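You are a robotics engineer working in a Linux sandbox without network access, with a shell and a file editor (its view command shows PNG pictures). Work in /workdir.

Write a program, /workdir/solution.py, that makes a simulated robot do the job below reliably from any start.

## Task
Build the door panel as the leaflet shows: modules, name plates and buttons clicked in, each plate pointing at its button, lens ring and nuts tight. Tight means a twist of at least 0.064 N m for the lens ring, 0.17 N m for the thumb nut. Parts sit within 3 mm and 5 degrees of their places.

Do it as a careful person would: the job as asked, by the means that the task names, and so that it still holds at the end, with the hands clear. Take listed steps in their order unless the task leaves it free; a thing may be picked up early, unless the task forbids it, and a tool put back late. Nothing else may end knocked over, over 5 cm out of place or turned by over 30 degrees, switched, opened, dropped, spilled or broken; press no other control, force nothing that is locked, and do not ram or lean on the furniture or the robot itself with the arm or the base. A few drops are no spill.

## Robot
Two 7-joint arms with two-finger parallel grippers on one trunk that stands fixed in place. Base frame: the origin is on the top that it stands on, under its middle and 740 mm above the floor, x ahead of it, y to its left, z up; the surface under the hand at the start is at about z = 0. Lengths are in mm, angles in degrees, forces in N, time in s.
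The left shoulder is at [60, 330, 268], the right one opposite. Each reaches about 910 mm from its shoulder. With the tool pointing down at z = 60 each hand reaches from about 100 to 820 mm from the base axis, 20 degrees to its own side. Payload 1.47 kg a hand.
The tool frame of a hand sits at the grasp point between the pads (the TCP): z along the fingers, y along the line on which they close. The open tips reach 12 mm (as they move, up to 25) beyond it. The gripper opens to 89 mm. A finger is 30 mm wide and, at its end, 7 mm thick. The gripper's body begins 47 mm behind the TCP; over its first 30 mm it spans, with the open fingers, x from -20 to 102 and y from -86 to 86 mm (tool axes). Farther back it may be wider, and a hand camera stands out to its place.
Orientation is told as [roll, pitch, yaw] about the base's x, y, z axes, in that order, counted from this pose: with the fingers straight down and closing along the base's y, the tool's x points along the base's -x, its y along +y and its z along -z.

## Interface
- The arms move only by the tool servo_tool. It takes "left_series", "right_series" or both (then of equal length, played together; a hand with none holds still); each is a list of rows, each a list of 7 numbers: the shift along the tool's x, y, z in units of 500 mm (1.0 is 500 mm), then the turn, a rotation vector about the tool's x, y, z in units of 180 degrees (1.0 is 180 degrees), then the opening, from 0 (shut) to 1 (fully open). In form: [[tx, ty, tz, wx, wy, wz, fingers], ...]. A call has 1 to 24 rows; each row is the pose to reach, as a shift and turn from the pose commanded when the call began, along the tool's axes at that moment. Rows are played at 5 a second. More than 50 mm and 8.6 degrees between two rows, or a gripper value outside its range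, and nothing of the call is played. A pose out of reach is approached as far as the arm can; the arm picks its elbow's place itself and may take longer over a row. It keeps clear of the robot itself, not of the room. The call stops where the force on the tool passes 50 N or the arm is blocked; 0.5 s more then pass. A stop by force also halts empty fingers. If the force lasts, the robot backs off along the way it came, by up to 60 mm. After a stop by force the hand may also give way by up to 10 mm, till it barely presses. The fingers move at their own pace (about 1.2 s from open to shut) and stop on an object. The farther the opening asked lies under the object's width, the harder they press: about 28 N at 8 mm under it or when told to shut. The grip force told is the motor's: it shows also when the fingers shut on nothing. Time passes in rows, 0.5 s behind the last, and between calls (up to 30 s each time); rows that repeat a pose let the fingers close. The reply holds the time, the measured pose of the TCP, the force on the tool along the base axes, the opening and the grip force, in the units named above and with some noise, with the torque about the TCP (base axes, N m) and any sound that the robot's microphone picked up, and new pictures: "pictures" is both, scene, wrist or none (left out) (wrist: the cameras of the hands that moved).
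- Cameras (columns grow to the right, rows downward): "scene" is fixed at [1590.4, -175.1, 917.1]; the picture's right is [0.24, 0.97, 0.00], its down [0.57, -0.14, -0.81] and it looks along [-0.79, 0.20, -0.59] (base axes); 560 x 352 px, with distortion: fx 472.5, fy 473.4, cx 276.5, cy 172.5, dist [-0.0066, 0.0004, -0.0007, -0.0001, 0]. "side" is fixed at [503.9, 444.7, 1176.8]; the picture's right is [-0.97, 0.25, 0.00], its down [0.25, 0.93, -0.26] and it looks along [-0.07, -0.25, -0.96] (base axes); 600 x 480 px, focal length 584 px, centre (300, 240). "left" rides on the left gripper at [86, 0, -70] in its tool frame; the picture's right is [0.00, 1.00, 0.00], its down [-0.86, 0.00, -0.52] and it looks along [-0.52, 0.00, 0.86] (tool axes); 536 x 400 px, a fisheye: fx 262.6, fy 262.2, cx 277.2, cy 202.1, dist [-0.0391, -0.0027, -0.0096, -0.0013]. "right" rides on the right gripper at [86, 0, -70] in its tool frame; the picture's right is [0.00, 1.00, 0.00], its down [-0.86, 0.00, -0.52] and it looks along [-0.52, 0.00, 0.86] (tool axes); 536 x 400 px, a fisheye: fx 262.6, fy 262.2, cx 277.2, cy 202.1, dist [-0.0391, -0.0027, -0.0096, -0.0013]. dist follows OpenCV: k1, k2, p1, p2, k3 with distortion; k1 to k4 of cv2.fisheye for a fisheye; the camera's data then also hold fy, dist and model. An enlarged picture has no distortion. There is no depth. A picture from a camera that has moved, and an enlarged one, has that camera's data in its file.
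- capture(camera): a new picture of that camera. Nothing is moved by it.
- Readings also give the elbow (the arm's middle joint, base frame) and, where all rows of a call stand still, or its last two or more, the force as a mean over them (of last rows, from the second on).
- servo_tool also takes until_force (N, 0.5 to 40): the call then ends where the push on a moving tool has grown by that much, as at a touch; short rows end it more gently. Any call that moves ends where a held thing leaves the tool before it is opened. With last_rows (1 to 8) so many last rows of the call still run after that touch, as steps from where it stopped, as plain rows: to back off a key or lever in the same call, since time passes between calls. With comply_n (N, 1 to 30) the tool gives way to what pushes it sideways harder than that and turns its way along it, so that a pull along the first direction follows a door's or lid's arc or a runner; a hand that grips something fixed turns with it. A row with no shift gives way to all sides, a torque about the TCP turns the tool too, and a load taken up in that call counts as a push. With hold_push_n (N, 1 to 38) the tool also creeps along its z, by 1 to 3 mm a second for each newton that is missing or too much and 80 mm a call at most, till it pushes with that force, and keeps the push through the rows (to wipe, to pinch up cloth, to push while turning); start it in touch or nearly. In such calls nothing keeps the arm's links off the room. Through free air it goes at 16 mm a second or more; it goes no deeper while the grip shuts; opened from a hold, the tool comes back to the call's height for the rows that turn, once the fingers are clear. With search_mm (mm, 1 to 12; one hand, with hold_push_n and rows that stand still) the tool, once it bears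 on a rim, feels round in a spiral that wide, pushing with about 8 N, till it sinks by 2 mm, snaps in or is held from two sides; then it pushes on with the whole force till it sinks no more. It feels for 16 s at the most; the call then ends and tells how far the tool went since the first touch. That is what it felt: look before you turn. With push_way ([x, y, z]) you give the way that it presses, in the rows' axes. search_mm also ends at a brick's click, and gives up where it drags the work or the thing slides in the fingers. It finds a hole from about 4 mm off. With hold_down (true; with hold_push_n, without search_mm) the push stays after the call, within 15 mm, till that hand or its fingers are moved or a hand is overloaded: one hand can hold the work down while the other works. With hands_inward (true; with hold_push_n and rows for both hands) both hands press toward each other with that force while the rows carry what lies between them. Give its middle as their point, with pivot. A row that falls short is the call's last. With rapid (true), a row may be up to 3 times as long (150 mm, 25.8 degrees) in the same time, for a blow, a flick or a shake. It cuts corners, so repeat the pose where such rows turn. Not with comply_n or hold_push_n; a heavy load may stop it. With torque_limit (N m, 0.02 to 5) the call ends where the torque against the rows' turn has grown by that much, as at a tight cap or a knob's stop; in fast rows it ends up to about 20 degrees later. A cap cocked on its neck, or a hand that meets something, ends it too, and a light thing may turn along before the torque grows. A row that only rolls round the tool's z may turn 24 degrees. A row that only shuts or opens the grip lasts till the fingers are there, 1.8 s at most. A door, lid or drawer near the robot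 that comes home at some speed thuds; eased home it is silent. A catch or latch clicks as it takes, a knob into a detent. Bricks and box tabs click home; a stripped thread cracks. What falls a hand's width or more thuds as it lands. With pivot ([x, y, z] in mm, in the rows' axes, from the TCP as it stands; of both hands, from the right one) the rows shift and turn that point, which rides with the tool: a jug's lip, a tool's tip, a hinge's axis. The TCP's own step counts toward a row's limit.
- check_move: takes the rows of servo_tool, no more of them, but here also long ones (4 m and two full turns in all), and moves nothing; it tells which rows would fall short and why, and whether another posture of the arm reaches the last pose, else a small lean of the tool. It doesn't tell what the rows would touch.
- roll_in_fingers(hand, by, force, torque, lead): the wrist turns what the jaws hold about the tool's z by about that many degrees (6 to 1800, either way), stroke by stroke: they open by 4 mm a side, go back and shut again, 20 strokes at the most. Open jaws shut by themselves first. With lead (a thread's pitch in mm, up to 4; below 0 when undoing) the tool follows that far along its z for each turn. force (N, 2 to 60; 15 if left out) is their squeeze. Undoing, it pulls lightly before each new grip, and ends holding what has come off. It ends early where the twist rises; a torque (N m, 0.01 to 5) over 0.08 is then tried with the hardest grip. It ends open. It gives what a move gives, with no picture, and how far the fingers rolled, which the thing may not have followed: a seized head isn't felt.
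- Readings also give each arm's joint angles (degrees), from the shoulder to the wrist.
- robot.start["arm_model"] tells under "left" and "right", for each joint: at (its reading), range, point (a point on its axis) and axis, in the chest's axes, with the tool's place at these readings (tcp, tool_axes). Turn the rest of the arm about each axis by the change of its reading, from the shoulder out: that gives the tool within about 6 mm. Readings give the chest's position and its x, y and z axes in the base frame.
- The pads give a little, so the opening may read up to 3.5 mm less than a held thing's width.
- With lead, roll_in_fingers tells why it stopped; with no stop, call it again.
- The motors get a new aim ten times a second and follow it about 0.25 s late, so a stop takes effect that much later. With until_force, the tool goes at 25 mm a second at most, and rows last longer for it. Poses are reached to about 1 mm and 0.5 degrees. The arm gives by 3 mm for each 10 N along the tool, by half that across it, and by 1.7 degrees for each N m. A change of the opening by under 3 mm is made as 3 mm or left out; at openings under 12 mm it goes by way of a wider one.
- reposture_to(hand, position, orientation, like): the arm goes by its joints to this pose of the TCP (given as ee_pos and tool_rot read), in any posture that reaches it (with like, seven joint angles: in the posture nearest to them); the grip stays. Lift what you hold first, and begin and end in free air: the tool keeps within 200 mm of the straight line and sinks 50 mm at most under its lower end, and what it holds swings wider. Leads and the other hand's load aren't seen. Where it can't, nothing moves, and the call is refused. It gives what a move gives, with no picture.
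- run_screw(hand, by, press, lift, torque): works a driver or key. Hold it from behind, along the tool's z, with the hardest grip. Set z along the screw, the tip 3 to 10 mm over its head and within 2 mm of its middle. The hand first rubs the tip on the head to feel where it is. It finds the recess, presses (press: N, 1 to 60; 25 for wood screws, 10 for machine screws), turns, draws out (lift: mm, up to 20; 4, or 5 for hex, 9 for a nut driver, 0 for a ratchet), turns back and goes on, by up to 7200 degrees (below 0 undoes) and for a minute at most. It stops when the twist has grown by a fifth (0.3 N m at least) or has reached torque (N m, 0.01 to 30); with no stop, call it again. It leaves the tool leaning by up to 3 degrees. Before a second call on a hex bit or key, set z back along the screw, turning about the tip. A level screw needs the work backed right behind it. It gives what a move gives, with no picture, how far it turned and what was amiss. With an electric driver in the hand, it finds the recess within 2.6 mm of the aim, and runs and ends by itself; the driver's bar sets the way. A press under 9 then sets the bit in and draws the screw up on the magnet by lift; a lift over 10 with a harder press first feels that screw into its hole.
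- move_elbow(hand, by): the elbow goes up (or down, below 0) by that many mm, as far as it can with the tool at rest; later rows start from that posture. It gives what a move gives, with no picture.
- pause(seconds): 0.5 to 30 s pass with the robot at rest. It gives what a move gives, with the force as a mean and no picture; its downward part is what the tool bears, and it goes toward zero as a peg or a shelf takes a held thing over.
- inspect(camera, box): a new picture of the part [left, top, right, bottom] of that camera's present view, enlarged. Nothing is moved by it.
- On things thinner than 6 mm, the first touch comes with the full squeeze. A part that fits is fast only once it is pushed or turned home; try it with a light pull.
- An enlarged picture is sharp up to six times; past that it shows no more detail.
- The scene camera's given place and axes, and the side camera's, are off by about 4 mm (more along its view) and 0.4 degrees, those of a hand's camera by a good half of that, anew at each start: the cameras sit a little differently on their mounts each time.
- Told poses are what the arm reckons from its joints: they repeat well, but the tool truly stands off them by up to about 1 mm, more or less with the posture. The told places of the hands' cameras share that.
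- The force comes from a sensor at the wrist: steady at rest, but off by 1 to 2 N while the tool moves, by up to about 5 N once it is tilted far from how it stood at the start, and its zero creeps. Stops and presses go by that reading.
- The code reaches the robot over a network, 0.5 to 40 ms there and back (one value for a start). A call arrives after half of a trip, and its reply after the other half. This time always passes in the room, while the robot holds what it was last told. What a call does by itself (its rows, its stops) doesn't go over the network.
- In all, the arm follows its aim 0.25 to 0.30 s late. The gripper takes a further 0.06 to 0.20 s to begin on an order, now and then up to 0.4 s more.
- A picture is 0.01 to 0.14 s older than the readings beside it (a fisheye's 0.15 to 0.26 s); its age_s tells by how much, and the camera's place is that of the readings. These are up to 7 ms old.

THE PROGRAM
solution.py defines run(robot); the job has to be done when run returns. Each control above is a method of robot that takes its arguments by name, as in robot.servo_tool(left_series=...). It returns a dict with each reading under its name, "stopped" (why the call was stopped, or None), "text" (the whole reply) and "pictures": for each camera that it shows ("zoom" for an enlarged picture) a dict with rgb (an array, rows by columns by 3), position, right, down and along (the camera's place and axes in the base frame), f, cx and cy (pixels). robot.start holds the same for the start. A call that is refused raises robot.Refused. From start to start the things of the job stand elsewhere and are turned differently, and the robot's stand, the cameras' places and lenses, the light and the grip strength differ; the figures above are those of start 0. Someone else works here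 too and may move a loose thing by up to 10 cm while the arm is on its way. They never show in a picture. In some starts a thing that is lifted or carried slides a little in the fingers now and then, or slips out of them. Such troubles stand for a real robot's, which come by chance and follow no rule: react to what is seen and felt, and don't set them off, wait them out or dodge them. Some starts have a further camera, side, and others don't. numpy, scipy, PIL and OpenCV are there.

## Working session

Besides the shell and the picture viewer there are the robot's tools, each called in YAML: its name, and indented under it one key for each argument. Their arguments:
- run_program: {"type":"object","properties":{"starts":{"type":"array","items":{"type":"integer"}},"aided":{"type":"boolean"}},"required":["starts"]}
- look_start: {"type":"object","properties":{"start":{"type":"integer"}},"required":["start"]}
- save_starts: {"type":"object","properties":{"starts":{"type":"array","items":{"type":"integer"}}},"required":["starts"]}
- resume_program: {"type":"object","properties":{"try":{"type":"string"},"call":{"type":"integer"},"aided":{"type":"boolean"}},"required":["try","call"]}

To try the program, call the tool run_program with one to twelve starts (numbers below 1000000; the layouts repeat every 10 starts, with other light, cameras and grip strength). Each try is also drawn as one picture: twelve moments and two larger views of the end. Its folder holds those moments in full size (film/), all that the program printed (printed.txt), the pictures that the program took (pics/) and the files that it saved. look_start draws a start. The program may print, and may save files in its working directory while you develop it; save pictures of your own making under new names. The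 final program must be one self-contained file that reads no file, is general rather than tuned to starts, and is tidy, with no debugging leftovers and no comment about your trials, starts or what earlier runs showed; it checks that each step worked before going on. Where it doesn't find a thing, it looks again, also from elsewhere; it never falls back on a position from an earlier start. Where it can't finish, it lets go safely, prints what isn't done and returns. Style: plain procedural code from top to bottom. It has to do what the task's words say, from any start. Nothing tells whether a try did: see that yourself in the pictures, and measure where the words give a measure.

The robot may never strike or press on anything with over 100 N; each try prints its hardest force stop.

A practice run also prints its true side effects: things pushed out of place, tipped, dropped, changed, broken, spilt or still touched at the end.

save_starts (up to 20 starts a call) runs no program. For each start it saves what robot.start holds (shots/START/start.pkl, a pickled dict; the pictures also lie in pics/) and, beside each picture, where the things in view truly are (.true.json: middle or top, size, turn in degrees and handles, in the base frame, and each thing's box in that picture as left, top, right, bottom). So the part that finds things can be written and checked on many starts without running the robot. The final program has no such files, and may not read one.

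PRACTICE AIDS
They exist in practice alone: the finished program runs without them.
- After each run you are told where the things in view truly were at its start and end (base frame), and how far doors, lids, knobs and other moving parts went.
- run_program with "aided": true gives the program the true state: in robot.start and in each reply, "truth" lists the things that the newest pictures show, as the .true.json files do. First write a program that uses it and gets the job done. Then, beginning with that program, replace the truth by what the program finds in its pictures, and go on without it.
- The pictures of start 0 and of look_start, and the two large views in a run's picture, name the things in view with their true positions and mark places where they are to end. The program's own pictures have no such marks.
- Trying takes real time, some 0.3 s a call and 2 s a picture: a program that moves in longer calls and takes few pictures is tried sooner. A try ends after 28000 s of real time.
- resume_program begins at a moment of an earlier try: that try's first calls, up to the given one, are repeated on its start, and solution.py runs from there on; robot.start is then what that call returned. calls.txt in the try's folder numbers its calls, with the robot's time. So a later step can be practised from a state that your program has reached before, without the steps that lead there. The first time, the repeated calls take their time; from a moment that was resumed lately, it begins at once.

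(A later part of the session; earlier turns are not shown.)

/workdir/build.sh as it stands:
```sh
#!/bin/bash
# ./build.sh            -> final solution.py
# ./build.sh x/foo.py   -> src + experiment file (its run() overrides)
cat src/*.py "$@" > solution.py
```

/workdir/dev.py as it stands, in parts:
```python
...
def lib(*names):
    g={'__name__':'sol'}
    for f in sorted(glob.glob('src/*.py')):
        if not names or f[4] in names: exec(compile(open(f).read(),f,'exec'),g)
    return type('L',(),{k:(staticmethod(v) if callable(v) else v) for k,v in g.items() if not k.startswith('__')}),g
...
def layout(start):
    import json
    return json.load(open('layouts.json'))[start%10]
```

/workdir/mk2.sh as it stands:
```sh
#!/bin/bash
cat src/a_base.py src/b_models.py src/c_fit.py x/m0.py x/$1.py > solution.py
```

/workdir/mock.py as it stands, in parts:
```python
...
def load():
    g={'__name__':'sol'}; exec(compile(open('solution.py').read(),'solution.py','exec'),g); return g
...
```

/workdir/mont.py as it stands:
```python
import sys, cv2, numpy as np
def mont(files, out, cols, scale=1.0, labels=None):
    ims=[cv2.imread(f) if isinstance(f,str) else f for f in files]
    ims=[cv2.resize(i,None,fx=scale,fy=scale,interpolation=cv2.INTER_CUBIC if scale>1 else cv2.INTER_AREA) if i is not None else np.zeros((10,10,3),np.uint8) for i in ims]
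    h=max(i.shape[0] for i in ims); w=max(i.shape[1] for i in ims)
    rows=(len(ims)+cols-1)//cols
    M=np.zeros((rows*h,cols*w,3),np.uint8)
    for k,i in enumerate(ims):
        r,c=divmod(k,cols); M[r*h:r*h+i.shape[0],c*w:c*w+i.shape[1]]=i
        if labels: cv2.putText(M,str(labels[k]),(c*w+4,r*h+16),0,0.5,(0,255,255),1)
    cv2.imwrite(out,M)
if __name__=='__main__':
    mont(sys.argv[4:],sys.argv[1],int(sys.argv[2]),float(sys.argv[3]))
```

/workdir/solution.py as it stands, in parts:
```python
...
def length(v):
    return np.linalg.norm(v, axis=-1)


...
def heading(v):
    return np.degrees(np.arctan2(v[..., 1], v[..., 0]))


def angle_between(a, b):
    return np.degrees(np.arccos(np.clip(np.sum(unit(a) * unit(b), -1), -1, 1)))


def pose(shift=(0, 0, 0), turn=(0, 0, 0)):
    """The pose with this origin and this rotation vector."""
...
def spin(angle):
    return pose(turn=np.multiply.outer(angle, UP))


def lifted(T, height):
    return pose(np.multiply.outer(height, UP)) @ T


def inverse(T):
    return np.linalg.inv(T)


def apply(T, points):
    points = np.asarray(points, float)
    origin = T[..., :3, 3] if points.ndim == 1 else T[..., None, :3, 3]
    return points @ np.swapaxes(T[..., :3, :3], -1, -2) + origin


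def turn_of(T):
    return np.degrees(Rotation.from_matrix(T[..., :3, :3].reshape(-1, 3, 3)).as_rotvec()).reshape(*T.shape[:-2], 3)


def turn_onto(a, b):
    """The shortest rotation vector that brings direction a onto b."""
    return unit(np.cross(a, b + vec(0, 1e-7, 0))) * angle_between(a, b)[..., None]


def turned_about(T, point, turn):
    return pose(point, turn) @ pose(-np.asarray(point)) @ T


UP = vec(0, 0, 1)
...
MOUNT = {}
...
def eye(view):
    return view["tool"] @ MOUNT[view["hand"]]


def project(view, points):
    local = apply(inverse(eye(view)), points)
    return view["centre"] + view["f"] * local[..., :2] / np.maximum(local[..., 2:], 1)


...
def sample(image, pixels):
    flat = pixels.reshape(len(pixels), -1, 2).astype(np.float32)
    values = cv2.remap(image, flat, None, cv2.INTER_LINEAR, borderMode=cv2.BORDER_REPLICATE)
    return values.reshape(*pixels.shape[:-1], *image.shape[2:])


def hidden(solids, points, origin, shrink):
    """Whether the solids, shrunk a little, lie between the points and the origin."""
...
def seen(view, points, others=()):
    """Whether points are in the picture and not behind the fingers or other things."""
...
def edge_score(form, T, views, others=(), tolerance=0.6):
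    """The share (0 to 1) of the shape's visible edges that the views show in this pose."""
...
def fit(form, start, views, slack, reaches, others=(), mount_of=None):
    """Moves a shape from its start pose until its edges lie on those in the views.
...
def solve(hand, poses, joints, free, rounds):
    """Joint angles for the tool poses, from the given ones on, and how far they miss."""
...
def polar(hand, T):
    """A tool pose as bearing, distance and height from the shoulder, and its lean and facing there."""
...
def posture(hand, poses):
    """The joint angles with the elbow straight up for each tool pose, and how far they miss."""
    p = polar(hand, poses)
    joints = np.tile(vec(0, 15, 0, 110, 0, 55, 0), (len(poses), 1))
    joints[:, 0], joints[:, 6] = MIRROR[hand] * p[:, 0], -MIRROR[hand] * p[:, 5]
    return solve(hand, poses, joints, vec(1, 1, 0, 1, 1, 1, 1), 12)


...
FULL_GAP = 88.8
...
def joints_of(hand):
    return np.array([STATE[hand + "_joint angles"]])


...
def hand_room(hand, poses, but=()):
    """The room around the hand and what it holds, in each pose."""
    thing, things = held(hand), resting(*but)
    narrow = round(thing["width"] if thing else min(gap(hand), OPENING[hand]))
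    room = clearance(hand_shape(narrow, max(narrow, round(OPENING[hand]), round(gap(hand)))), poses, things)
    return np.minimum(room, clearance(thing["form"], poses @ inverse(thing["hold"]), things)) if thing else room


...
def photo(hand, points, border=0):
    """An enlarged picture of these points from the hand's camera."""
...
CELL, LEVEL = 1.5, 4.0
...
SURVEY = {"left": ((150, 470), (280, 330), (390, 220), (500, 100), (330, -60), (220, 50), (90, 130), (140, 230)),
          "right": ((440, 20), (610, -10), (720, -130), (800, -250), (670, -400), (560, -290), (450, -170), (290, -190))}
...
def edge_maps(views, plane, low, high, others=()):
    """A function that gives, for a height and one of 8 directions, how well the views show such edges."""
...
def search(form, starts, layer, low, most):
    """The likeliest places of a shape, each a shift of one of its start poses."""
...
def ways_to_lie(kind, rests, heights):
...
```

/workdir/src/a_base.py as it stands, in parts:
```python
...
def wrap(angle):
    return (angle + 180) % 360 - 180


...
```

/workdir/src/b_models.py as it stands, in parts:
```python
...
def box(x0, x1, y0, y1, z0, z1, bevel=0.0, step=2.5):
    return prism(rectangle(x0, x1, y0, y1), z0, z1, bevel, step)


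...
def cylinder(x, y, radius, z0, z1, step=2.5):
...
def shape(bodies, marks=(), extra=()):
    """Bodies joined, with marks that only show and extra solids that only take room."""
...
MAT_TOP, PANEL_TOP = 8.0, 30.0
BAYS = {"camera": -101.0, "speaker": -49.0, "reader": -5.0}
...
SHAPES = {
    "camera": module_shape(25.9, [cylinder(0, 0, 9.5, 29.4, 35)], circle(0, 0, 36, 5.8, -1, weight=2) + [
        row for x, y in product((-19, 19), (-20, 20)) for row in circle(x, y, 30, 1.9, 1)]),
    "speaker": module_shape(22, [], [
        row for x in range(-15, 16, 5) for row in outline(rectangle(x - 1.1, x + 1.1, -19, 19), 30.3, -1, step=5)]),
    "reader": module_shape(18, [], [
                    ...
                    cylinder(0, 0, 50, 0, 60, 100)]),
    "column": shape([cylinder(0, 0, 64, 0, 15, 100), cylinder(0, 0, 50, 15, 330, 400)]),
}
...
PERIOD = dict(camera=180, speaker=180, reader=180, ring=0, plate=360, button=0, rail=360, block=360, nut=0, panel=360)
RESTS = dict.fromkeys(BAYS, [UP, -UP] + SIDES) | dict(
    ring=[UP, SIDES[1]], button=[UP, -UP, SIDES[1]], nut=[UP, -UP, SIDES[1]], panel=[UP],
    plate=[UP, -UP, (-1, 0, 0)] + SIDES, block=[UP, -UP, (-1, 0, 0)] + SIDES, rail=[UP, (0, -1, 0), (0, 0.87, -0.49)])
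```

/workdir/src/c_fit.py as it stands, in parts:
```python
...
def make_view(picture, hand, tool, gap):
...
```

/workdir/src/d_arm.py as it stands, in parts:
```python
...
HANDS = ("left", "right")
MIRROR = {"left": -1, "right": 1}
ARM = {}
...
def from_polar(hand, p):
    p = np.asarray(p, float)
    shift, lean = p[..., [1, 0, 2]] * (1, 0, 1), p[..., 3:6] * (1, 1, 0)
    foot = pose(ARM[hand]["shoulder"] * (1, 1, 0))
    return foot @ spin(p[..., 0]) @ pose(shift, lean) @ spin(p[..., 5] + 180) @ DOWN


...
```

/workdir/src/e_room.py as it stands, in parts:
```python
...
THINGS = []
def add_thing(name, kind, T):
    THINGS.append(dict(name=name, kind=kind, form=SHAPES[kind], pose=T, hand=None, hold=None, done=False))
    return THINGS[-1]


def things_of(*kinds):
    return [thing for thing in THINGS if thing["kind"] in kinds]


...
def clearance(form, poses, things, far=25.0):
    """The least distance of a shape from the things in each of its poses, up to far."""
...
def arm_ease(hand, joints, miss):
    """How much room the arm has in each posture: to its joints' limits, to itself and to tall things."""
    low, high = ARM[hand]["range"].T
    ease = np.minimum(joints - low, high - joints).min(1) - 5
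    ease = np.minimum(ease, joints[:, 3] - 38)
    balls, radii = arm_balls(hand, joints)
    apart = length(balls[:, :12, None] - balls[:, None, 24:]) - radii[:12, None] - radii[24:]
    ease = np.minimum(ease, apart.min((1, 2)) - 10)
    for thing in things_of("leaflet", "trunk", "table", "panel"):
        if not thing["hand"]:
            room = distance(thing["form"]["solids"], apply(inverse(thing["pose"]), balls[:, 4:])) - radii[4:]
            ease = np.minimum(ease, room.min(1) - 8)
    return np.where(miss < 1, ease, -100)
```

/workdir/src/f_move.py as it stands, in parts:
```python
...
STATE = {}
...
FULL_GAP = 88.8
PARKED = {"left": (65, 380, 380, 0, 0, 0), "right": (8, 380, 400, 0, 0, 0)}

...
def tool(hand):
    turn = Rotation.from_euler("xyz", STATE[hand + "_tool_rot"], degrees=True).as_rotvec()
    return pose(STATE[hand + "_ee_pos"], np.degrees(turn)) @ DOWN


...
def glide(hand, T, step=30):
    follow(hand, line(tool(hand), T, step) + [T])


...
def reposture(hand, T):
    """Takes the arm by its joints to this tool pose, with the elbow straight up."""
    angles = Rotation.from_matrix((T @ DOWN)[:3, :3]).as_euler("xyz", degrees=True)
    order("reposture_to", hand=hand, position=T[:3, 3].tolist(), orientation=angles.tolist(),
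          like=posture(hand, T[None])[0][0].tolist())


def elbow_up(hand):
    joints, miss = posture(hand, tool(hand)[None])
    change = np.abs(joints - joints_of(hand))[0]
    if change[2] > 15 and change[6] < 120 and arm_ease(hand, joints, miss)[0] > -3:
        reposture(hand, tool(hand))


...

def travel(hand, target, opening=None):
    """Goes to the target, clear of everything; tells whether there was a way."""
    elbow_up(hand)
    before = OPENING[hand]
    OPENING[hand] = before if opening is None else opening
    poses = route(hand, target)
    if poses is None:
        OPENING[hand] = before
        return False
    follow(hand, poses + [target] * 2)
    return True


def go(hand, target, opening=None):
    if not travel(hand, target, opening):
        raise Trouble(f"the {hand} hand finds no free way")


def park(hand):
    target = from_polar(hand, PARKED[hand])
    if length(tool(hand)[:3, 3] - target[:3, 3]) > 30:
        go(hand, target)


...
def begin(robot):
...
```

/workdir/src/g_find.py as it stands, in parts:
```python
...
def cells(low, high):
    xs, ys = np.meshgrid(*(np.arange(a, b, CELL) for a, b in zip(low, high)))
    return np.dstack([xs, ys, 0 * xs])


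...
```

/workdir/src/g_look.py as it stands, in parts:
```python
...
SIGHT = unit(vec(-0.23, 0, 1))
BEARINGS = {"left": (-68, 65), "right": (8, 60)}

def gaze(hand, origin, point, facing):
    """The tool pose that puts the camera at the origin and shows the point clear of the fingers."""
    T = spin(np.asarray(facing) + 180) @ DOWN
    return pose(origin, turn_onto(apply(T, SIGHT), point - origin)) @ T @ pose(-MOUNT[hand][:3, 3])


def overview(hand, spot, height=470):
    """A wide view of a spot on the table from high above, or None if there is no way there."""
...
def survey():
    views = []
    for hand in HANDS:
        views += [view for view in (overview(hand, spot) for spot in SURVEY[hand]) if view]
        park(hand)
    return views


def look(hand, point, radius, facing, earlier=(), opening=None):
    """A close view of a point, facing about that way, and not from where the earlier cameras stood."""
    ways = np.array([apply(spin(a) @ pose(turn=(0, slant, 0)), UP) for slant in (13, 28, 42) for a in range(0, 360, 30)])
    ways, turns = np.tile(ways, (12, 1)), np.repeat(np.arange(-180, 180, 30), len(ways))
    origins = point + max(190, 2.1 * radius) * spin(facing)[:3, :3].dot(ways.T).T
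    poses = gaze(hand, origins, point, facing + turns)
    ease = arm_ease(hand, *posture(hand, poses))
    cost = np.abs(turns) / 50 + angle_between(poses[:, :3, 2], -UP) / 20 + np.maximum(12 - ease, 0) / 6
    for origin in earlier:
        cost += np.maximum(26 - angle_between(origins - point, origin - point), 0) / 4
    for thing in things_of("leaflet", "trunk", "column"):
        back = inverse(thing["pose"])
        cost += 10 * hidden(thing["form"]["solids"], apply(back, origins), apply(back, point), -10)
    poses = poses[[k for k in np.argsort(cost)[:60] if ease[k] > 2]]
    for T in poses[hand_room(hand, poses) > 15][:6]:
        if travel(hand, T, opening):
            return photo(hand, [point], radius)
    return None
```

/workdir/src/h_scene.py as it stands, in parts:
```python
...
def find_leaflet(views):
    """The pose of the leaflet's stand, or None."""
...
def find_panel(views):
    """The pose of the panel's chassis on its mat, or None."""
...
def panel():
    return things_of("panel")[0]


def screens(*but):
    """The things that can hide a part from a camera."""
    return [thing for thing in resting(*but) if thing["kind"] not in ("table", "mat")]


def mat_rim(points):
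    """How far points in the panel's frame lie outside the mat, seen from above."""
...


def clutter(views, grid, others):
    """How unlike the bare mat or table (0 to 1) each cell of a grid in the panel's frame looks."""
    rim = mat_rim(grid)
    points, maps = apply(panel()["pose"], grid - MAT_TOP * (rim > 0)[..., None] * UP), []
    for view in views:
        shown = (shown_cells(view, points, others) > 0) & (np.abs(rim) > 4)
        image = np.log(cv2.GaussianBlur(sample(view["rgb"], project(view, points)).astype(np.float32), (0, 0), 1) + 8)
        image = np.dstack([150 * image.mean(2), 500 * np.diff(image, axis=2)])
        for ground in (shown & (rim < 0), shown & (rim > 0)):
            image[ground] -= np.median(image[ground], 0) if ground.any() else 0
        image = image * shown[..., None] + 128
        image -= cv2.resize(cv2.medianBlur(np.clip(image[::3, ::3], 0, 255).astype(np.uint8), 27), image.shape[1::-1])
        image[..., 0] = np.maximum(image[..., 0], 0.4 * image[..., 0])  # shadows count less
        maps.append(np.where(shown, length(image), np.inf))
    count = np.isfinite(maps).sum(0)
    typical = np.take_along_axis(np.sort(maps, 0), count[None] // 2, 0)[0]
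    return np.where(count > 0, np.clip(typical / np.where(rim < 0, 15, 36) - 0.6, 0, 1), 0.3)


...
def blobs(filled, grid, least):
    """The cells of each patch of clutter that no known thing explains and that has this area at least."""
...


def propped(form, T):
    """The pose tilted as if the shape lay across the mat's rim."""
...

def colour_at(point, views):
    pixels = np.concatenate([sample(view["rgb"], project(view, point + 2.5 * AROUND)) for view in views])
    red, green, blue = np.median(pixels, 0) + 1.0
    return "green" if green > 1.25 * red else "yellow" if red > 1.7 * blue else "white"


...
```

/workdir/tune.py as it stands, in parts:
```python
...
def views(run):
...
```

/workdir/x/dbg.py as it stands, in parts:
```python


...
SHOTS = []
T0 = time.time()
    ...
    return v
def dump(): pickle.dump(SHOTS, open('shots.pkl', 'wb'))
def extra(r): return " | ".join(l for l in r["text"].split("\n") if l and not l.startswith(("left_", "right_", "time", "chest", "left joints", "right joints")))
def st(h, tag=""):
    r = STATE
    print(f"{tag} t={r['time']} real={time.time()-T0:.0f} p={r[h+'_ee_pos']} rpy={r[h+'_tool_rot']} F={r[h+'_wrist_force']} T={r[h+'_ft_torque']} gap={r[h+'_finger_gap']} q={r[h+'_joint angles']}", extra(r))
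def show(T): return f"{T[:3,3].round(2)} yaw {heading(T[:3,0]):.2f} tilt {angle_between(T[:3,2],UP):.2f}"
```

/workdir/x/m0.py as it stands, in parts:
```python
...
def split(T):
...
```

View /workdir/v/m.png

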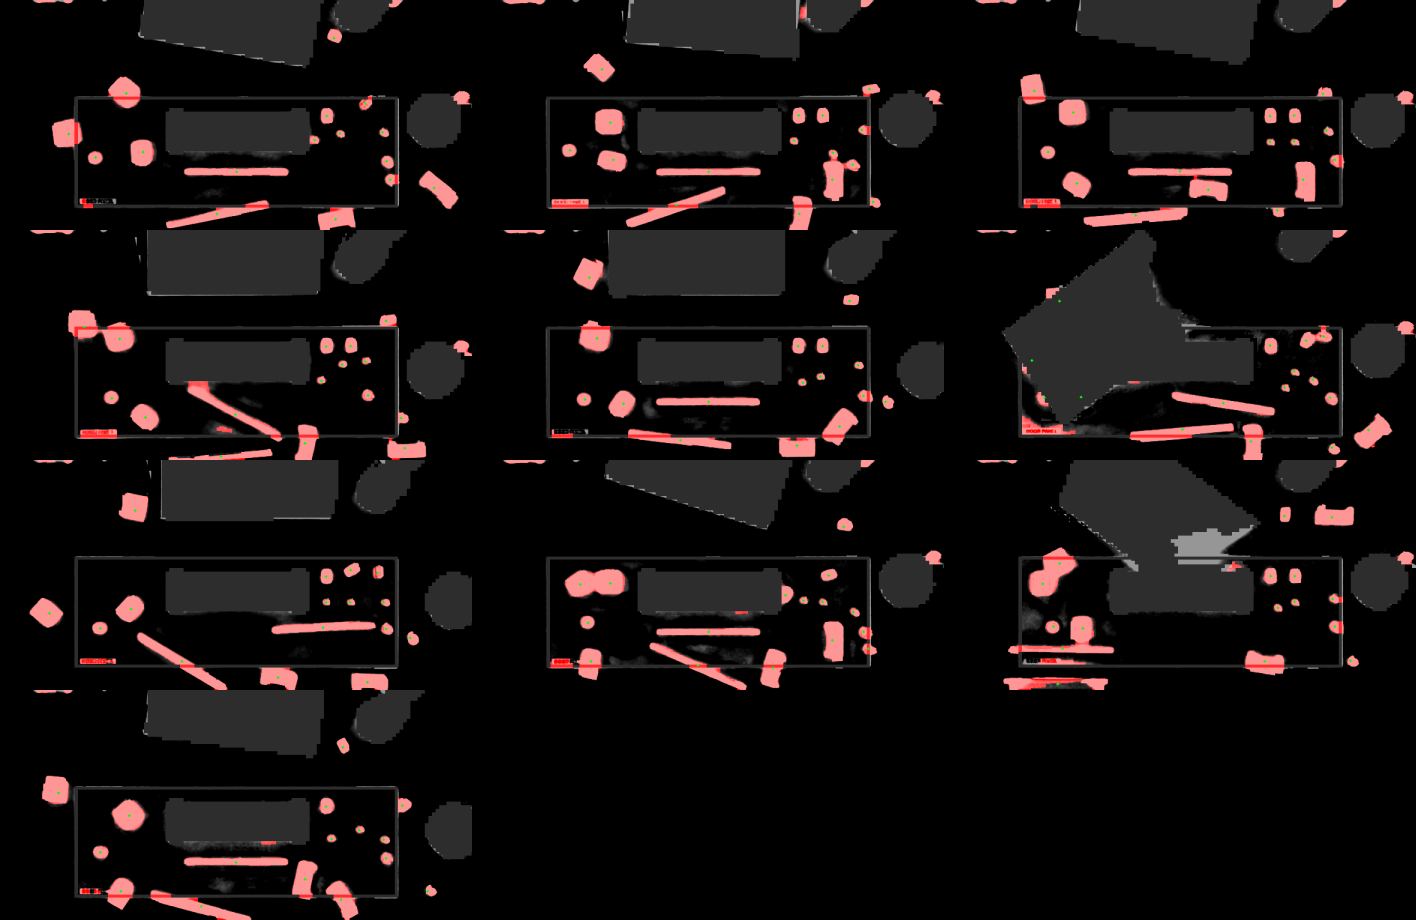

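```bash
cd /workdir && python3 - <<'E'
s=open('src/h_scene.py').read()
s=s.replace("""        image -= cv2.resize(cv2.medianBlur(np.clip(image[::3, ::3], 0, 255).astype(np.uint8), 27), image.shape[1::-1])
""","""        coarse = np.pad(np.clip(image[::3, ::3], 0, 255).astype(np.uint8), ((1, 1), (1, 1), (0, 0)), constant_values=128)
        image -= cv2.resize(cv2.medianBlur(coarse, 27)[1:-1, 1:-1], image.shape[1::-1])
""")
a=s.index("def colour_at(")
s=s[:a]+'''def levelled(kind, T):
    """The pose made exactly level if the part lies nearly so, wholly on the mat or wholly off it."""
    form = SHAPES[kind]
    up = min((apply(T, way) - T[:3, 3] for way in RESTS[kind]), key=lambda way: angle_between(way, UP))
    level = turned_about(T, apply(T, form["middle"]), turn_onto(up, UP))
    points = apply(level, form["corners"])
    on_mat = mat_rim(apply(inverse(panel()["pose"]), points)) < 0
    level = lifted(level, MAT_TOP * on_mat.any() - points[:, 2].min())
    shift = length(points - apply(T, form["corners"])).max() + length(apply(level, form["corners"]) - points).max()
    return level if on_mat.all() == on_mat.any() and shift < 3 else T


def name_of(kind, T, views):
    """What a part is called: name plates differ by colour."""
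    if kind != "plate":
        return kind
    points = apply(T, SHAPES[kind]["middle"]) + 2.5 * AROUND
    red, green, blue = np.median(np.concatenate([sample(v["rgb"], project(v, points)) for v in views]), 0) + 1.0
    return ("green" if green > 1.25 * red else "yellow" if red > 1.7 * blue else "white") + " plate"


def hands_by_distance(point):
    return sorted(HANDS, key=lambda hand: length(point - ARM[hand]["shoulder"]))


def bearing_of(hand, point):
    return heading(point - ARM[hand]["shoulder"])


def close_views(points, views):
    """At least two sharp views of the points from different sides; those missing are taken and added."""
    middle, close = (points.min(0) + points.max(0)) / 2, []
    radius = np.clip(length(points - middle).max() + 25, 110, 175)
    for view in views[::-1]:
        origin = eye(view)[:3, 3]
        sharp = view["f"] / length(origin - middle) > 190 / radius and seen(view, points, screens()).mean() > 0.8
        if sharp and all(angle_between(origin - middle, eye(other)[:3, 3] - middle) > 14 for other in close):
            close.append(view)
    for hand in np.repeat(hands_by_distance(middle), 2).tolist():
        if len(close) < 2:
            view = look(hand, middle, radius, bearing_of(hand, middle), [eye(other)[:3, 3] for other in close])
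            close += [view] if view else []
            views += [view] if view else []
    return close[:3]


def fits_in(kind, views, layer, grid, filled):
    """The likeliest poses of a kind of part on a grid, one or more for each way to lie, with their merit."""
    form, others = SHAPES[kind], screens()
    for up in RESTS[kind]:
        peaks = [T for T, _ in search(form, ways_to_lie(kind, up, (-MAT_TOP, 0)), layer, grid, filled)[:30]]
        peaks = panel()["pose"] @ np.reshape(peaks, (-1, 4, 4))
        for T in peaks[clearance(form, peaks, others) > -3][:1]:
            starts = [T, turned_about(T, apply(T, form["middle"]), 180 * UP)][:1 + (PERIOD[kind] == 360)]
            starts += [S for S in (propped(form, S) for S in starts) if np.abs(S - T)[2].max() > 0.02]
            for start in starts:
                S = fit(form, start, views, (3, 3, 3, 8, 8, 8), (3, 2, 1.5, 1, 0.7, 0.5), others)
                yield edge_score(form, S, views, others) * (0.93 + 0.07 * S[2, 2]), kind, levelled(kind, S)


def find_parts(names, views, low, high):
    """Looks for the named parts in a region of the panel's frame and adds them; returns the names left."""
    names, grid = list(names), cells(low, high)
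    filled = clutter(views, grid, screens())
    for (group, area), least in product(((LARGE, 700), (SMALL, 130)), (0.55, 0.5, 0.4)):
        kinds, options = sorted({name.split()[-1] for name in names} & set(group)), []
        for blob in sorted(blobs(filled, grid, area), key=lambda blob: blob[:, 0].mean()) if kinds else ():
            span = length(np.ptp(blob, axis=0))
            possible = [kind for kind in kinds if SHAPES[kind]["size"].max() < 1.5 * span + 10]
            points = apply(panel()["pose"], blob[::len(blob) // 40 + 1] + 8 * UP)
            close = close_views(points, views) if possible else []
            window = cells(blob.min(0)[:2] - 20, blob.max(0)[:2] + 20)
            layer = edge_maps(close, panel()["pose"], window, screens())
            inside = sample(filled.astype(np.float32), (window - grid[0, 0])[..., :2] / CELL)
            options += [(merit, name_of(kind, T, close), T) for each in (possible if close else ())
                        for merit, kind, T in fits_in(each, close, layer, window, inside)]
        for merit, name, T in sorted(options, key=lambda option: -option[0]):
            kind = name.split()[-1]
            if merit > least and name in names and clearance(SHAPES[kind], T[None], screens())[0] > -3:
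                add_thing(name, kind, T)["merit"] = merit
                names.remove(name)
    return names


def calibrate(hand, views):
    """Corrects the mount of a hand's camera from views of the panel with the hand turned different ways."""
    for x, turn in ((-60, -80), (-90, 0), (90, 0), (60, 80)):
        point = apply(panel()["pose"], (x, 0, PANEL_TOP))
        view = look(hand, point, 120, bearing_of(hand, point) + turn)
        views += [view] if view else []
    own, slack = [view for view in views if view["hand"] == hand], (3, 3, 0.1, 0.05, 0.05, 0.5)
    T = fit(SHAPES["station"], panel()["pose"], own, slack, (5, 4, 3, 2, 1.5), things_of("leaflet"), hand)
    return fit(SHAPES["panel"], T, own, slack, (1.5, 1, 0.7, 0.5, 0.5), things_of("leaflet"), hand)
'''
open('src/h_scene.py','w').write(s)
s=open('src/b_models.py').read()
s=s.replace('''cylinder(0, 0, 50, 15, 330, 400)]),''','''cylinder(0, 0, 50, 15, 330, 400),
                     box(-115, -45, -30, 30, 0, 110, step=20)]),''')
s+='''LARGE, SMALL = (*BAYS, "rail", "block"), ("ring", "plate", "button", "nut")
'''
open('src/b_models.py','w').write(s)
s=open('src/g_look.py').read()
s=s.replace('''BEARINGS = {''','''SURVEY = {"left": ((230, 450), (310, 320), (400, 210), (500, 100), (330, -60), (220, 50), (90, 130), (140, 230)),
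          "right": ((440, 20), (610, -10), (720, -130), (800, -250), (670, -400), (560, -290), (450, -170), (290, -190))}
BEARINGS = {''')
s=s.replace('''    views = []
    for hand in HANDS:
        views += [view for view in (overview(hand, spot) for spot in SURVEY[hand]) if view]
        park(hand)
    return views
''','''    return [view for view in (overview(hand, spot) for hand in HANDS for spot in SURVEY[hand]) if view]
''')
open('src/g_look.py','w').write(s)
s=open('src/f_move.py').read()
s=s.replace('"right": (8, 380, 400, 0, 0, 0)}','"right": (8, 290, 430, 0, 0, 0)}')
s=s.replace('''    """Goes to the target, clear of everything; tells whether there was a way."""
    elbow_up(hand)
''','''    """Goes to the target, clear of everything; tells whether there was a way."""
    if alone:
        park(OTHER[hand])
    elbow_up(hand)
''').replace("def travel(hand, target, opening=None):","def travel(hand, target, opening=None, alone=True):")
s=s.replace('''def go(hand, target, opening=None):
    if not travel(hand, target, opening):''','''def go(hand, target, opening=None, alone=True):
    if not travel(hand, target, opening, alone):''').replace('''> 30:
        go(hand, target)''','''> 30:
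        go(hand, target, alone=False)''')
open('src/f_move.py','w').write(s)
s=open('src/d_arm.py').read().replace('MIRROR = {','OTHER = {"left": "right", "right": "left"}\nMIRROR = {'); open('src/d_arm.py','w').write(s)
s=open('src/e_room.py').read().replace("room.min(1) - 8)","room.min(1) - (1 if thing[\"kind\"] == \"leaflet\" else 8))"); open('src/e_room.py','w').write(s)
E
cat > x/e14.py <<'E'

NAMES=['camera','speaker','reader','block','block','rail','rail','ring','yellow plate','green plate','white plate','nut','nut','button','button','button']
def run(robot):
  try:
    begin(robot)
    for h in HANDS:
        glide(h, lifted(tool(h), 400 - tool(h)[2, 3]))
    for h in HANDS:
        reposture(h, from_polar(h, PARKED[h]))
    V = survey()
    T = find_leaflet(V); add_thing("leaflet", "leaflet", T)
    P = find_panel(V); add_thing("panel", "panel", P); add_thing("mat", "mat", P)
    M0 = dict(MOUNT)
    for h in HANDS[::-1]:
        Q = calibrate(h, V); D = inverse(M0[h]) @ MOUNT[h]; print(h, show(Q), D[:3,3].round(2), turn_of(D).round(2))
        panel()["pose"] = Q
    left = find_parts(NAMES, V, (-590, -245), (590, 300))
    print("missing", left, "views", len(V), "t", STATE["time"], "real", round(time.time() - T0), " ".join(f"{t['name'][:3]}:{t['merit']:.2f}" for t in THINGS if "merit" in t))
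  finally:
    dump()
E
python3 - <<'E'
s=open('/workdir/x/dbg.py').read()
s=s.replace("def dump(): pickle.dump(SHOTS, open('shots.pkl', 'wb'))","""def dump():
    pickle.dump(SHOTS, open('shots.pkl', 'wb'))
    pickle.dump(([(t["name"], t["kind"], t["pose"]) for t in THINGS], MOUNT), open('things.pkl', 'wb'))
np.set_printoptions(suppress=True, linewidth=200)
_order = order
def order(control, **arguments):
    r = _order(control, **arguments)
    if "leant" in r["text"]: print("!! LEANT", control, extra(r), STATE["left_joint angles"], STATE["right_joint angles"])
    if control == "check_move" and "every row is in reach" not in r["text"]: print("   refused:", r["text"][:200].replace("\\n", " "))
    return r""")
open('/workdir/x/dbg.py','w').write(s)
E
./build.sh x/dbg.py x/e14.py; python3 -c "import ast;ast.parse(open('solution.py').read())"
```

```text
(no output)
```

run_program:
  starts: [31]

```text
start 31: the program ran to its end; ended at 523 s after 459 calls; force stops 0; side effects: none; picture: runs/018_start31/film.png
truly, at the start (base frame, mm): side rail middle [494.0, 70.0, 23.0], turned 135.0 degrees; end block middle [410.0, 304.0, 16.0], turned 123.0 degrees; side rail middle [610.0, 71.0, 23.0], turned -26.0 degrees; end block middle [291.0, 303.0, 18.0], turned 135.0 degrees; camera module middle [580.0, -191.0, 26.0], turned 135.0 degrees; speaker module middle [500.0, -300.0, 15.0], turned 2.0 degrees; reader module middle [641.0, -120.0, 23.0], turned -149.0 degrees; lens ring middle [701.0, -214.0, 14.0], turned -59.0 degrees; white name plate middle [65.0, 210.0, 9.0], turned 65.0 degrees; call button middle [290.0, 167.0, 16.0], turned 42.0 degrees; yellow name plate middle [237.0, 131.0, 16.0], turned 135.0 degrees; call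 button middle [243.0, 257.0, 16.0], turned -54.0 degrees; green name plate middle [194.0, 173.0, 16.0], turned 135.0 degrees; call button middle [151.0, 269.0, 16.0], turned -112.0 degrees; thumb nut middle [228.0, 313.0, 16.0], turned -117.0 degrees; thumb nut middle [258.0, 415.0, 11.0], turned -141.0 degrees
truly, at the end (base frame, mm): side rail middle [494.0, 70.0, 23.0], turned 135.0 degrees; end block middle [410.0, 304.0, 16.0], turned 123.0 degrees; side rail middle [610.0, 71.0, 23.0], turned -26.0 degrees; end block middle [291.0, 303.0, 18.0], turned 135.0 degrees; camera module middle [580.0, -191.0, 26.0], turned 135.0 degrees; speaker module middle [500.0, -300.0, 15.0], turned 2.0 degrees; reader module middle [641.0, -120.0, 23.0], turned -149.0 degrees; lens ring middle [701.0, -214.0, 14.0], turned -59.0 degrees; white name plate middle [65.0, 210.0, 9.0], turned 65.0 degrees; call button middle [290.0, 167.0, 16.0], turned 42.0 degrees; yellow name plate middle [237.0, 131.0, 16.0], turned 135.0 degrees; call button middle [243.0, 257.0, 16.0], turned -54.0 degrees; green name plate middle [194.0, 173.0, 16.0], turned 135.0 degrees; call button middle [151.0, 269.0, 16.0], turned -112.0 degrees; thumb nut middle [228.0, 313.0, 16.0], turned -117.0 degrees; thumb nut middle [258.0, 415.0, 11.0], turned -141.0 degrees
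ure of the arm reaches the last pose)
   refused: left hand would fall short: row 20, 21, 22, 23, 24 (row 20: joint 7 at its end (1 is at the shoulder); short by 12.0 mm and 60.0 degrees; another posture of the arm reaches the last pose)
   refused: left hand would fall short: row 20, 21, 22, 23, 24 (row 20: joint 7 at its end (1 is at the shoulder); short by 12.0 mm and 60.0 degrees; another posture of the arm reaches the last pose)
   refused: left hand would fall short: row 19, 20, 21, 22, 23, 24 (row 19: joint 7 at its end (1 is at the shoulder); short by 14.0 mm and 67.0 degrees; another posture of the arm reaches the last pose)
   refused: left hand would fall short: row 19, 20, 21, 22, 23, 24 (row 19: joint 7 at its end (1 is at the shoulder); short by 14.0 mm and 67.0 degrees; another posture of the arm reaches the last pose)
   refused: left hand would fall short: row 19, 20, 21, 22, 23, 24 (row 19: the arm is stretched; short by 24.0 mm and 233.0 degrees; another posture of the arm reaches the last pose)
   refused: left hand would fall short: row 19, 20, 21, 22, 23, 24 (row 19: the arm is stretched; short by 24.0 mm and 226.0 degrees; another posture of the arm reaches the last pose)
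   refused: left hand would fall short: row 21, 22, 23, 24 (row 21: joint 7 at its end (1 is at the shoulder); short by 4.0 mm and 43.0 degrees; another posture of the arm reaches the last pose)
   refused: left hand would fall short: row 19, 20, 21, 22, 23, 24 (row 19: joint 7 at its end (1 is at the shoulder); short by 9.0 mm and 46.0 degrees; another posture of the arm reaches the last pose)
   refused: left hand would fall short: row 19, 20, 21, 22, 23, 24 (row 19: joint 7 at its end (1 is at the shoulder); short by 9.0 mm and 45.0 degrees; another posture of the arm reaches the last pose)
   refused: left hand would fall short: row 18, 19, 20, 21, 22, 23, 24 (row 18: joint 7 at its end (1 is at the shoulder); short by 5.0 mm and 52.0 degrees; another posture of the arm reaches the last pose)
   refused: left hand would fall short: row 18, 19, 20, 21, 22, 23, 24 (row 18: joint 7 at its end (1 is at the shoulder); short by 5.0 mm and 51.0 degrees; another posture of the arm reaches the last pose)
left [424.63  -0.41   7.95] yaw 135.13 tilt 0.02 [ 4.14  2.9  -2.38] [ 0.04 -0.08  0.08]
missing [] views 115 t 522.8 real 544 rea:0.84 rai:0.82 cam:0.78 spe:0.75 rai:0.74 blo:0.73 blo:0.73 rin:0.73 gre:0.61 nut:0.56 nut:0.56 yel:0.60 whi:0.52 but:0.50 but:0.51 but:0.51
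```

```bash
cd /workdir; grep -c refused runs/018_start31/printed.txt; grep -v refused runs/018_start31/printed.txt; grep refused runs/018_start31/printed.txt | sed 's/.*(row [0-9]*: //; s/short by.*//' | sort | uniq -c; cat >> dev.py <<'E'
KIND={'side':'rail','end':'block','camera':'camera','speaker':'speaker','reader':'reader','lens':'ring','white':'white plate','yellow':'yellow plate','green':'green plate','call':'button','thumb':'nut'}
NAMES=['camera','speaker','reader','block','block','rail','rail','ring','yellow plate','green plate','white plate','nut','nut','button','button','button']
def compare(L,things,s,full=False):
    row=[]
    for th in things:
        name,kind,T=th['name'],th['kind'],th['pose']
        if name not in NAMES: continue
        m=L.apply(T,L.SHAPES[kind]['middle'])
        near=min([x for x in layout(s) if KIND[x['name'].split()[0]]==name],key=lambda x:L.length(m-x['centre'])); d=L.length(m-near['centre'])
        tilt=L.angle_between(T[:3,2],L.UP); dy=L.wrap(L.heading(T[:3,0])-near['yaw']); per=L.PERIOD[kind]; dy=(dy+per/2)%per-per/2 if per else 0
        bad=d>3 or abs(tilt-near['tilt'])>6 or (abs(dy)>4 and near['tilt']<45)
        row.append(f"{name[:3]}:{th.get('merit',0):.2f}"+(f"[{'!!' if bad else ''}d{(m-near['centre']).round(1)} tilt{tilt:.0f}/{near['tilt']} dy{dy:.0f}]" if bad or full else ''))
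    return ' '.join(row)
def run_views(L,g,d,start):
    S=pickle.load(open(f'shots/{start%10}/start.pkl','rb'))
    class R: pass
    R.start=S; g['begin'](R); V=[]
    th,M=pickle.load(open(d+'/things.pkl','rb')); L.MOUNT.update(M)
    for p in pickle.load(open(d+'/shots.pkl','rb')):
        p['rgb']=cv2.imdecode(p['rgb'],1); T=np.eye(4); T[:3,3],T[:3,:3]=p['pose']
        v=L.make_view(p,p['hand'],T,p['gap']); v.update(tag=p['tag'],time=p['time'],joints=p['joints'],things=p['things']); V.append(v)
    return V,[dict(name=n,kind=k,pose=T) for n,k,T in th]
E
cat > t19.py <<'E'
from dev import *
np.set_printoptions(suppress=True,linewidth=200)
L,g=lib(); V,th=run_views(L,g,'runs/018_start31',31)
print(compare(L,th,31,True)); print(L.ARM['left']['range'].tolist())
P=[t for t in th if t['kind']=='panel'][0]['pose']
for v in V[24:]:
    E=L.eye(v); ray=E[:3,:3]@np.r_[(268-v['centre'])/v['f'],1]; p=E[:3,3]-ray*(E[2,3]-16)/ray[2]
    print(v['hand'][0],L.apply(L.inverse(P),p)[:2].round().astype(int),f"{v['f']/L.length(p-E[:3,3]):.1f}",end=' | ')
E
python3 t19.py
```

```text
24
right [424.26  -0.3    7.97] yaw 134.98 tilt 0.01 [-3.03  0.53 -4.49] [ 0.01  0.26 -0.04]
left [424.63  -0.41   7.95] yaw 135.13 tilt 0.02 [ 4.14  2.9  -2.38] [ 0.04 -0.08  0.08]
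missing [] views 115 t 522.8 real 544 rea:0.84 rai:0.82 cam:0.78 spe:0.75 rai:0.74 blo:0.73 blo:0.73 rin:0.73 gre:0.61 nut:0.56 nut:0.56 yel:0.60 whi:0.52 but:0.50 but:0.51 but:0.51
     22 joint 7 at its end (1 is at the shoulder); 
      2 the arm is stretched; 
rea:0.00[d[ 0.2  0.2 -0.3] tilt0/0 dy-0] rai:0.00[d[-0.1 -0.4  0.5] tilt1/0 dy-0] cam:0.00[d[-0.4 -0.2 -0.5] tilt0/0 dy-0] spe:0.00[d[-0.3 -0.3 -0.3] tilt0/0 dy-0] rai:0.00[!!d[ 0.2 -0.6 -3.4] tilt2/0 dy-0] blo:0.00[d[-0.1 -0.9  0. ] tilt0/0 dy-0] blo:0.00[d[-0.1 -0.9  0. ] tilt0/0 dy-0] rin:0.00[d[-0.4 -0.7 -0.5] tilt0/0 dy0] gre:0.00[d[-0.1 -0.5 -0.5] tilt0/0 dy-0] nut:0.00[d[ 0.3 -0.8  0. ] tilt0/0 dy0] nut:0.00[d[ 0.3 -0.7  0. ] tilt0/0 dy0] yel:0.00[d[-0.7 -0.8 -0.5] tilt0/0 dy-0] whi:0.00[!!d[ 706.5 -308.7   -1.5] tilt179/90 dy-20] but:0.00[d[ 0.3 -0.4 -0.7] tilt0/0 dy0] but:0.00[d[-1.2 -0.3 -0.7] tilt0/0 dy0] but:0.00[d[-1.2 -0.5 -0.7] tilt0/0 dy0]
[[-175.0, 175.0], [-116.0, 118.0], [-175.0, 175.0], [-3.0, 181.0], [-175.0, 175.0], [-95.0, 178.0], [-175.0, 175.0]]
r [-365  -70] 1.6 | r [-367  -73] 1.5 | r [-362 -203] 1.6 | r [-361 -204] 1.6 | r [-290  140] 1.6 | r [-295  132] 1.8 | r [-255   -8] 1.6 | r [-257   -9] 1.5 | r [-254  -99] 1.6 | r [-254 -104] 1.5 | l [-126 -199] 1.2 | l [-131 -197] 1.1 | l [ -48 -112] 1.2 | l [195  40] 1.6 | l [187  42] 1.8 | l [ 198 -226] 1.6 | l [ 194 -230] 1.8 | l [252  38] 1.7 | l [254  35] 1.7 | l [ 294 -133] 1.7 | l [ 298 -135] 1.7 | l [378 130] 1.8 | l [377 121] 1.7 | r [-365  -72] 1.6 | r [-366  -75] 1.5 | r [-363 -201] 1.6 | r [-362 -204] 1.5 | r [-316  157] 1.6 | r [-321  152] 1.8 | r [-296   -1] 1.6 | r [-296   -4] 1.5 | l [-141 -151] 1.6 | l [-145 -153] 1.5 | l [ -47 -113] 1.2 | l [182 -28] 1.7 | l [186  43] 1.8 | l [ 200 -225] 1.6 | l [ 194 -230] 1.8 | r [264 266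] 1.7 | l [219 317] 1.6 | l [252  39] 1.7 | l [254  35] 1.6 | l [280 -73] 1.7 | l [282 -76] 1.6 | l [ 333 -110] 1.7 | l [ 329 -105] 1.7 | l [354  -7] 1.8 | l [357   2] 1.7 | l [383 129] 1.7 | l [ 402 -213] 1.7 | l [ 407 -212] 1.6 | r [-361 -204] 1.6 | r [-361 -204] 1.6 | r [-315  158] 1.6 | r [-322  153] 1.8 | r [-296    0] 1.6 | r [-296   -1] 1.5 | l [-141 -152] 1.6 | l [-144 -152] 1.5 | l [ -46 -111] 1.2 | l [180 -29] 1.7 | l [189  43] 1.8 | l [ 198 -226] 1.6 | l [ 194 -230] 1.8 | r [265 267] 1.7 | l [219 316] 1.6 | l [281 -76] 1.7 | l [354  -7] 1.8 | l [357   1] 1.7 | l [384 129] 1.7 | l [ 403 -212] 1.7 | l [ 407 -212] 1.7 | r [-380 -202] 1.6 | r [-378 -204] 1.6 | r [-316  156] 1.6 | r [-320  152] 1.8 | r [-296   -1] 1.6 | r [-296   -4] 1.5 | l [-142 -152] 1.6 | l [-143 -152] 1.5 | l [ -47 -113] 1.2 | l [ 198 -227] 1.6 | l [ 195 -231] 1.8 | r [265 266] 1.7 | l [217 317] 1.6 | l [280 -75] 1.7 | l [352  -7] 1.8 | l [358   2] 1.7 | l [383 128] 1.7 | l [ 403 -211] 1.7 | l [ 406 -211] 1.6 | 
```

```bash
cd /workdir && python3 - <<'E'
s=open('src/h_scene.py').read()
a=s.index("def close_views("); b=s.index("def calibrate(")
s=s[:a]+'''def from_new_side(points, origin, views):
    """Whether a camera at the origin sees the points from another side than the views do."""
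    middle = points.mean(0)
    return all(angle_between(origin - middle, eye(view)[:3, 3] - points).min() > 13 for view in views)


def sharp_views(points, views):
    """The views that show the points large and unhidden, each from another side."""
    middle, span, sharp = points.mean(0), length(np.ptp(points, axis=0)), []
    for view in views[::-1]:
        scale = view["f"] / max(apply(inverse(eye(view)), middle)[2], 50)
        if (scale > min(2.6, 230 / span) and from_new_side(points, eye(view)[:3, 3], sharp)
                and seen(view, points, screens()).mean() > 0.7):
            sharp.append(view)
    return sharp


def study(spots, views):
    """Adds views until each spot, a cloud of points, shows sharply from two sides."""
    for points in spots:
        middle, span = points.mean(0), length(np.ptp(points, axis=0))
        for hand in np.repeat(hands_by_distance(middle), 2).tolist():
            sharp = sharp_views(points, views)
            earlier = [eye(view)[:3, 3] + point - middle for view in sharp for point in points[::4]]
            if len(sharp) >= 2 or not come_to_see(hand, middle, max(200, span), bearing_of(hand, middle), earlier):
                continue
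            for other in spots:
                sharp = sharp_views(other, views)
                if other is points or (len(sharp) < 2 and in_sight(hand, other)
                                       and from_new_side(other, (tool(hand) @ MOUNT[hand])[:3, 3], sharp)):
                    views.append(photo(hand, other, 35))


def merit_of(form, T, views, others):
    """How well a resting part's pose explains the views, beyond what chance would give."""
    chance = np.mean([edge_score(form, pose(shift) @ T, views, others) for shift in ((2, 2, 0), (2, -2, 0))])
    support = min(clearance(form, T[None], [ground])[0] for ground in things_of("table", "mat"))
    return (edge_score(form, T, views, others) - 0.5 * chance) * (0.95 + 0.05 * T[2, 2]) - 0.04 * max(abs(support) - 1, 0)


def fits_in(kind, views, layer, grid, filled):
    """The likeliest poses of a kind of part on a grid, one or more for each way to lie, with their merit."""
    form, others = SHAPES[kind], screens()
    for up in RESTS[kind]:
        peaks = [T for T, _ in search(form, ways_to_lie(kind, up, (-MAT_TOP, 0)), layer, grid, filled)[:30]]
        peaks = panel()["pose"] @ np.reshape(peaks, (-1, 4, 4))
        for T in peaks[clearance(form, peaks, others) > -3][:1]:
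            starts = [T, turned_about(T, apply(T, form["middle"]), 180 * UP)][:1 + (PERIOD[kind] == 360)]
            starts += [S for S in (propped(form, S) for S in starts) if np.abs(S - T)[2].max() > 0.02]
            for start in starts:
                S = fit(form, start, views, (3, 3, 3, 8, 8, 8), (3, 2, 1.5, 1, 0.7, 0.5), others)
                yield merit_of(form, S, views, others), name_of(kind, S, views), levelled(kind, S)


def find_parts(names, wide, low, high):
    """Looks for the named parts in a region of the panel's frame and adds them; returns the names left."""
    names, views, grid = list(names), [], cells(low, high)
    for (group, area), least in product(((LARGE, 700), (SMALL, 130)), (0.5, 0.42, 0.3)):
        kinds, options = sorted({name.split()[-1] for name in names} & set(group)), []
        if not kinds:
            continue
        filled = clutter(wide, grid, screens())
        patches = sorted(blobs(filled, grid, area), key=lambda blob: blob[:, 0].mean())
        spots = [apply(panel()["pose"], blob[::len(blob) // 30 + 1] + 8 * UP) for blob in patches]
        study(spots, views)
        for blob, points in zip(patches, spots):
            sharp, window = sharp_views(points, views)[:3], cells(blob.min(0)[:2] - 20, blob.max(0)[:2] + 20)
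            layer = edge_maps(sharp, panel()["pose"], window, screens())
            inside = sample(filled.astype(np.float32), (window - grid[0, 0])[..., :2] / CELL)
            for kind in kinds:
                if sharp and SHAPES[kind]["size"].max() < 1.5 * length(np.ptp(blob, axis=0)) + 10:
                    options += fits_in(kind, sharp, layer, window, inside)
        for merit, name, T in sorted(options, key=lambda option: -option[0]):
            kind = name.split()[-1]
            if merit > least and name in names and clearance(SHAPES[kind], T[None], screens())[0] > -3:
                add_thing(name, kind, T)["merit"] = merit
                names.remove(name)
    return names


'''+s[b:]
s=s.replace('''        view = look(hand, point, 120, bearing_of(hand, point) + turn)
        views += [view] if view else []
''','''        if come_to_see(hand, point, 250, bearing_of(hand, point) + turn):
            views.append(photo(hand, [point], 120))
''')
open('src/h_scene.py','w').write(s)
s=open('src/g_look.py').read()
s=s[:s.index("def look(")]+'''def in_sight(hand, points):
    """Whether the hand's camera has a near and free view of the points from above, as it stands."""
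    E = tool(hand) @ MOUNT[hand]
    slopes = apply(inverse(E), points)
    slopes = slopes[:, :2] / np.maximum(slopes[:, 2:], 1)
    free = not any(hidden(thing["form"]["solids"], apply(inverse(thing["pose"]), points),
                          apply(inverse(thing["pose"]), E[:3, 3]), 0).any() for thing in things_of(*TALL))
    return (free and np.all((slopes > (-0.7, -0.05)) & (slopes < 0.7)) and length(points - E[:3, 3]).max() < 340
            and angle_between(E[:3, 3] - points, UP).max() < 42)


def come_to_see(hand, point, far, facing, earlier=(), opening=FULL_GAP):
    """Brings the camera that far from a point, facing about that way, and not where earlier ones stood."""
    ways = np.array([apply(spin(a) @ pose(turn=(0, slant, 0)), UP) for slant in (14, 28, 42) for a in range(0, 360, 30)])
    ways, turns = np.tile(ways, (12, 1)), np.repeat(np.arange(-180, 180, 30), len(ways))
    origins = point + far * apply(spin(facing), ways)
    poses = gaze(hand, origins, point, facing + turns)
    joints, miss = posture(hand, poses)
    ease = arm_ease(hand, joints, miss)
    cost = np.abs(turns) / 50 + angle_between(poses[:, :3, 2], -UP) / 20 + strain(joints, ease)
    if len(earlier):
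        cost += np.maximum(26 - angle_between(origins[:, None] - point, np.array(earlier) - point).min(1), 0) / 3
    for thing in things_of(*TALL):
        back = inverse(thing["pose"])
        cost += 10 * hidden(thing["form"]["solids"], apply(back, origins), apply(back, point), -10)
    poses = poses[[k for k in np.argsort(cost)[:60] if ease[k] > 0]]
    return any(travel(hand, T, opening) for T in poses[hand_room(hand, poses) > 15][:6])
'''
s=s.replace('SIGHT = ','TALL = ("leaflet", "trunk", "column")\nSIGHT = ')
open('src/g_look.py','w').write(s)
s=open('src/e_room.py').read()
s+='''

def strain(joints, ease):
    """A cost for postures with little room left or with the wrist rolled far."""
    return np.maximum(12 - ease, 0) / 6 + np.maximum(np.abs(joints[:, 6]) - 110, 0) / 25
'''
open('src/e_room.py','w').write(s)
s=open('x/dbg.py').read()
s=s.replace('''    if control == "check_move" and "every row is in reach" not in r["text"]: print("   refused:", r["text"][:200].replace("\\n", " "))
''','')
s+='''
_in_reach = in_reach
def in_reach(hand, poses):
    ok = _in_reach(hand, poses)
    if not ok:
        q = joints_of(hand)
        for T in poses: q = solve(hand, T[None], q, np.ones(7), 4)[0]
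        t = STATE["text"]; print("   refused:", hand, len(poses), t[t.find("(row"):][:85].replace("\\n", " "), joints_of(hand)[0].round(), q[0].round(), polar(hand, poses[-1]).round())
    return ok
'''
open('x/dbg.py','w').write(s)
E
./build.sh x/dbg.py x/e14.py; python3 -c "import ast;ast.parse(open('solution.py').read())"; python3 -m pyflakes solution.py 2>/dev/null | head
```

```text
(no output)
```

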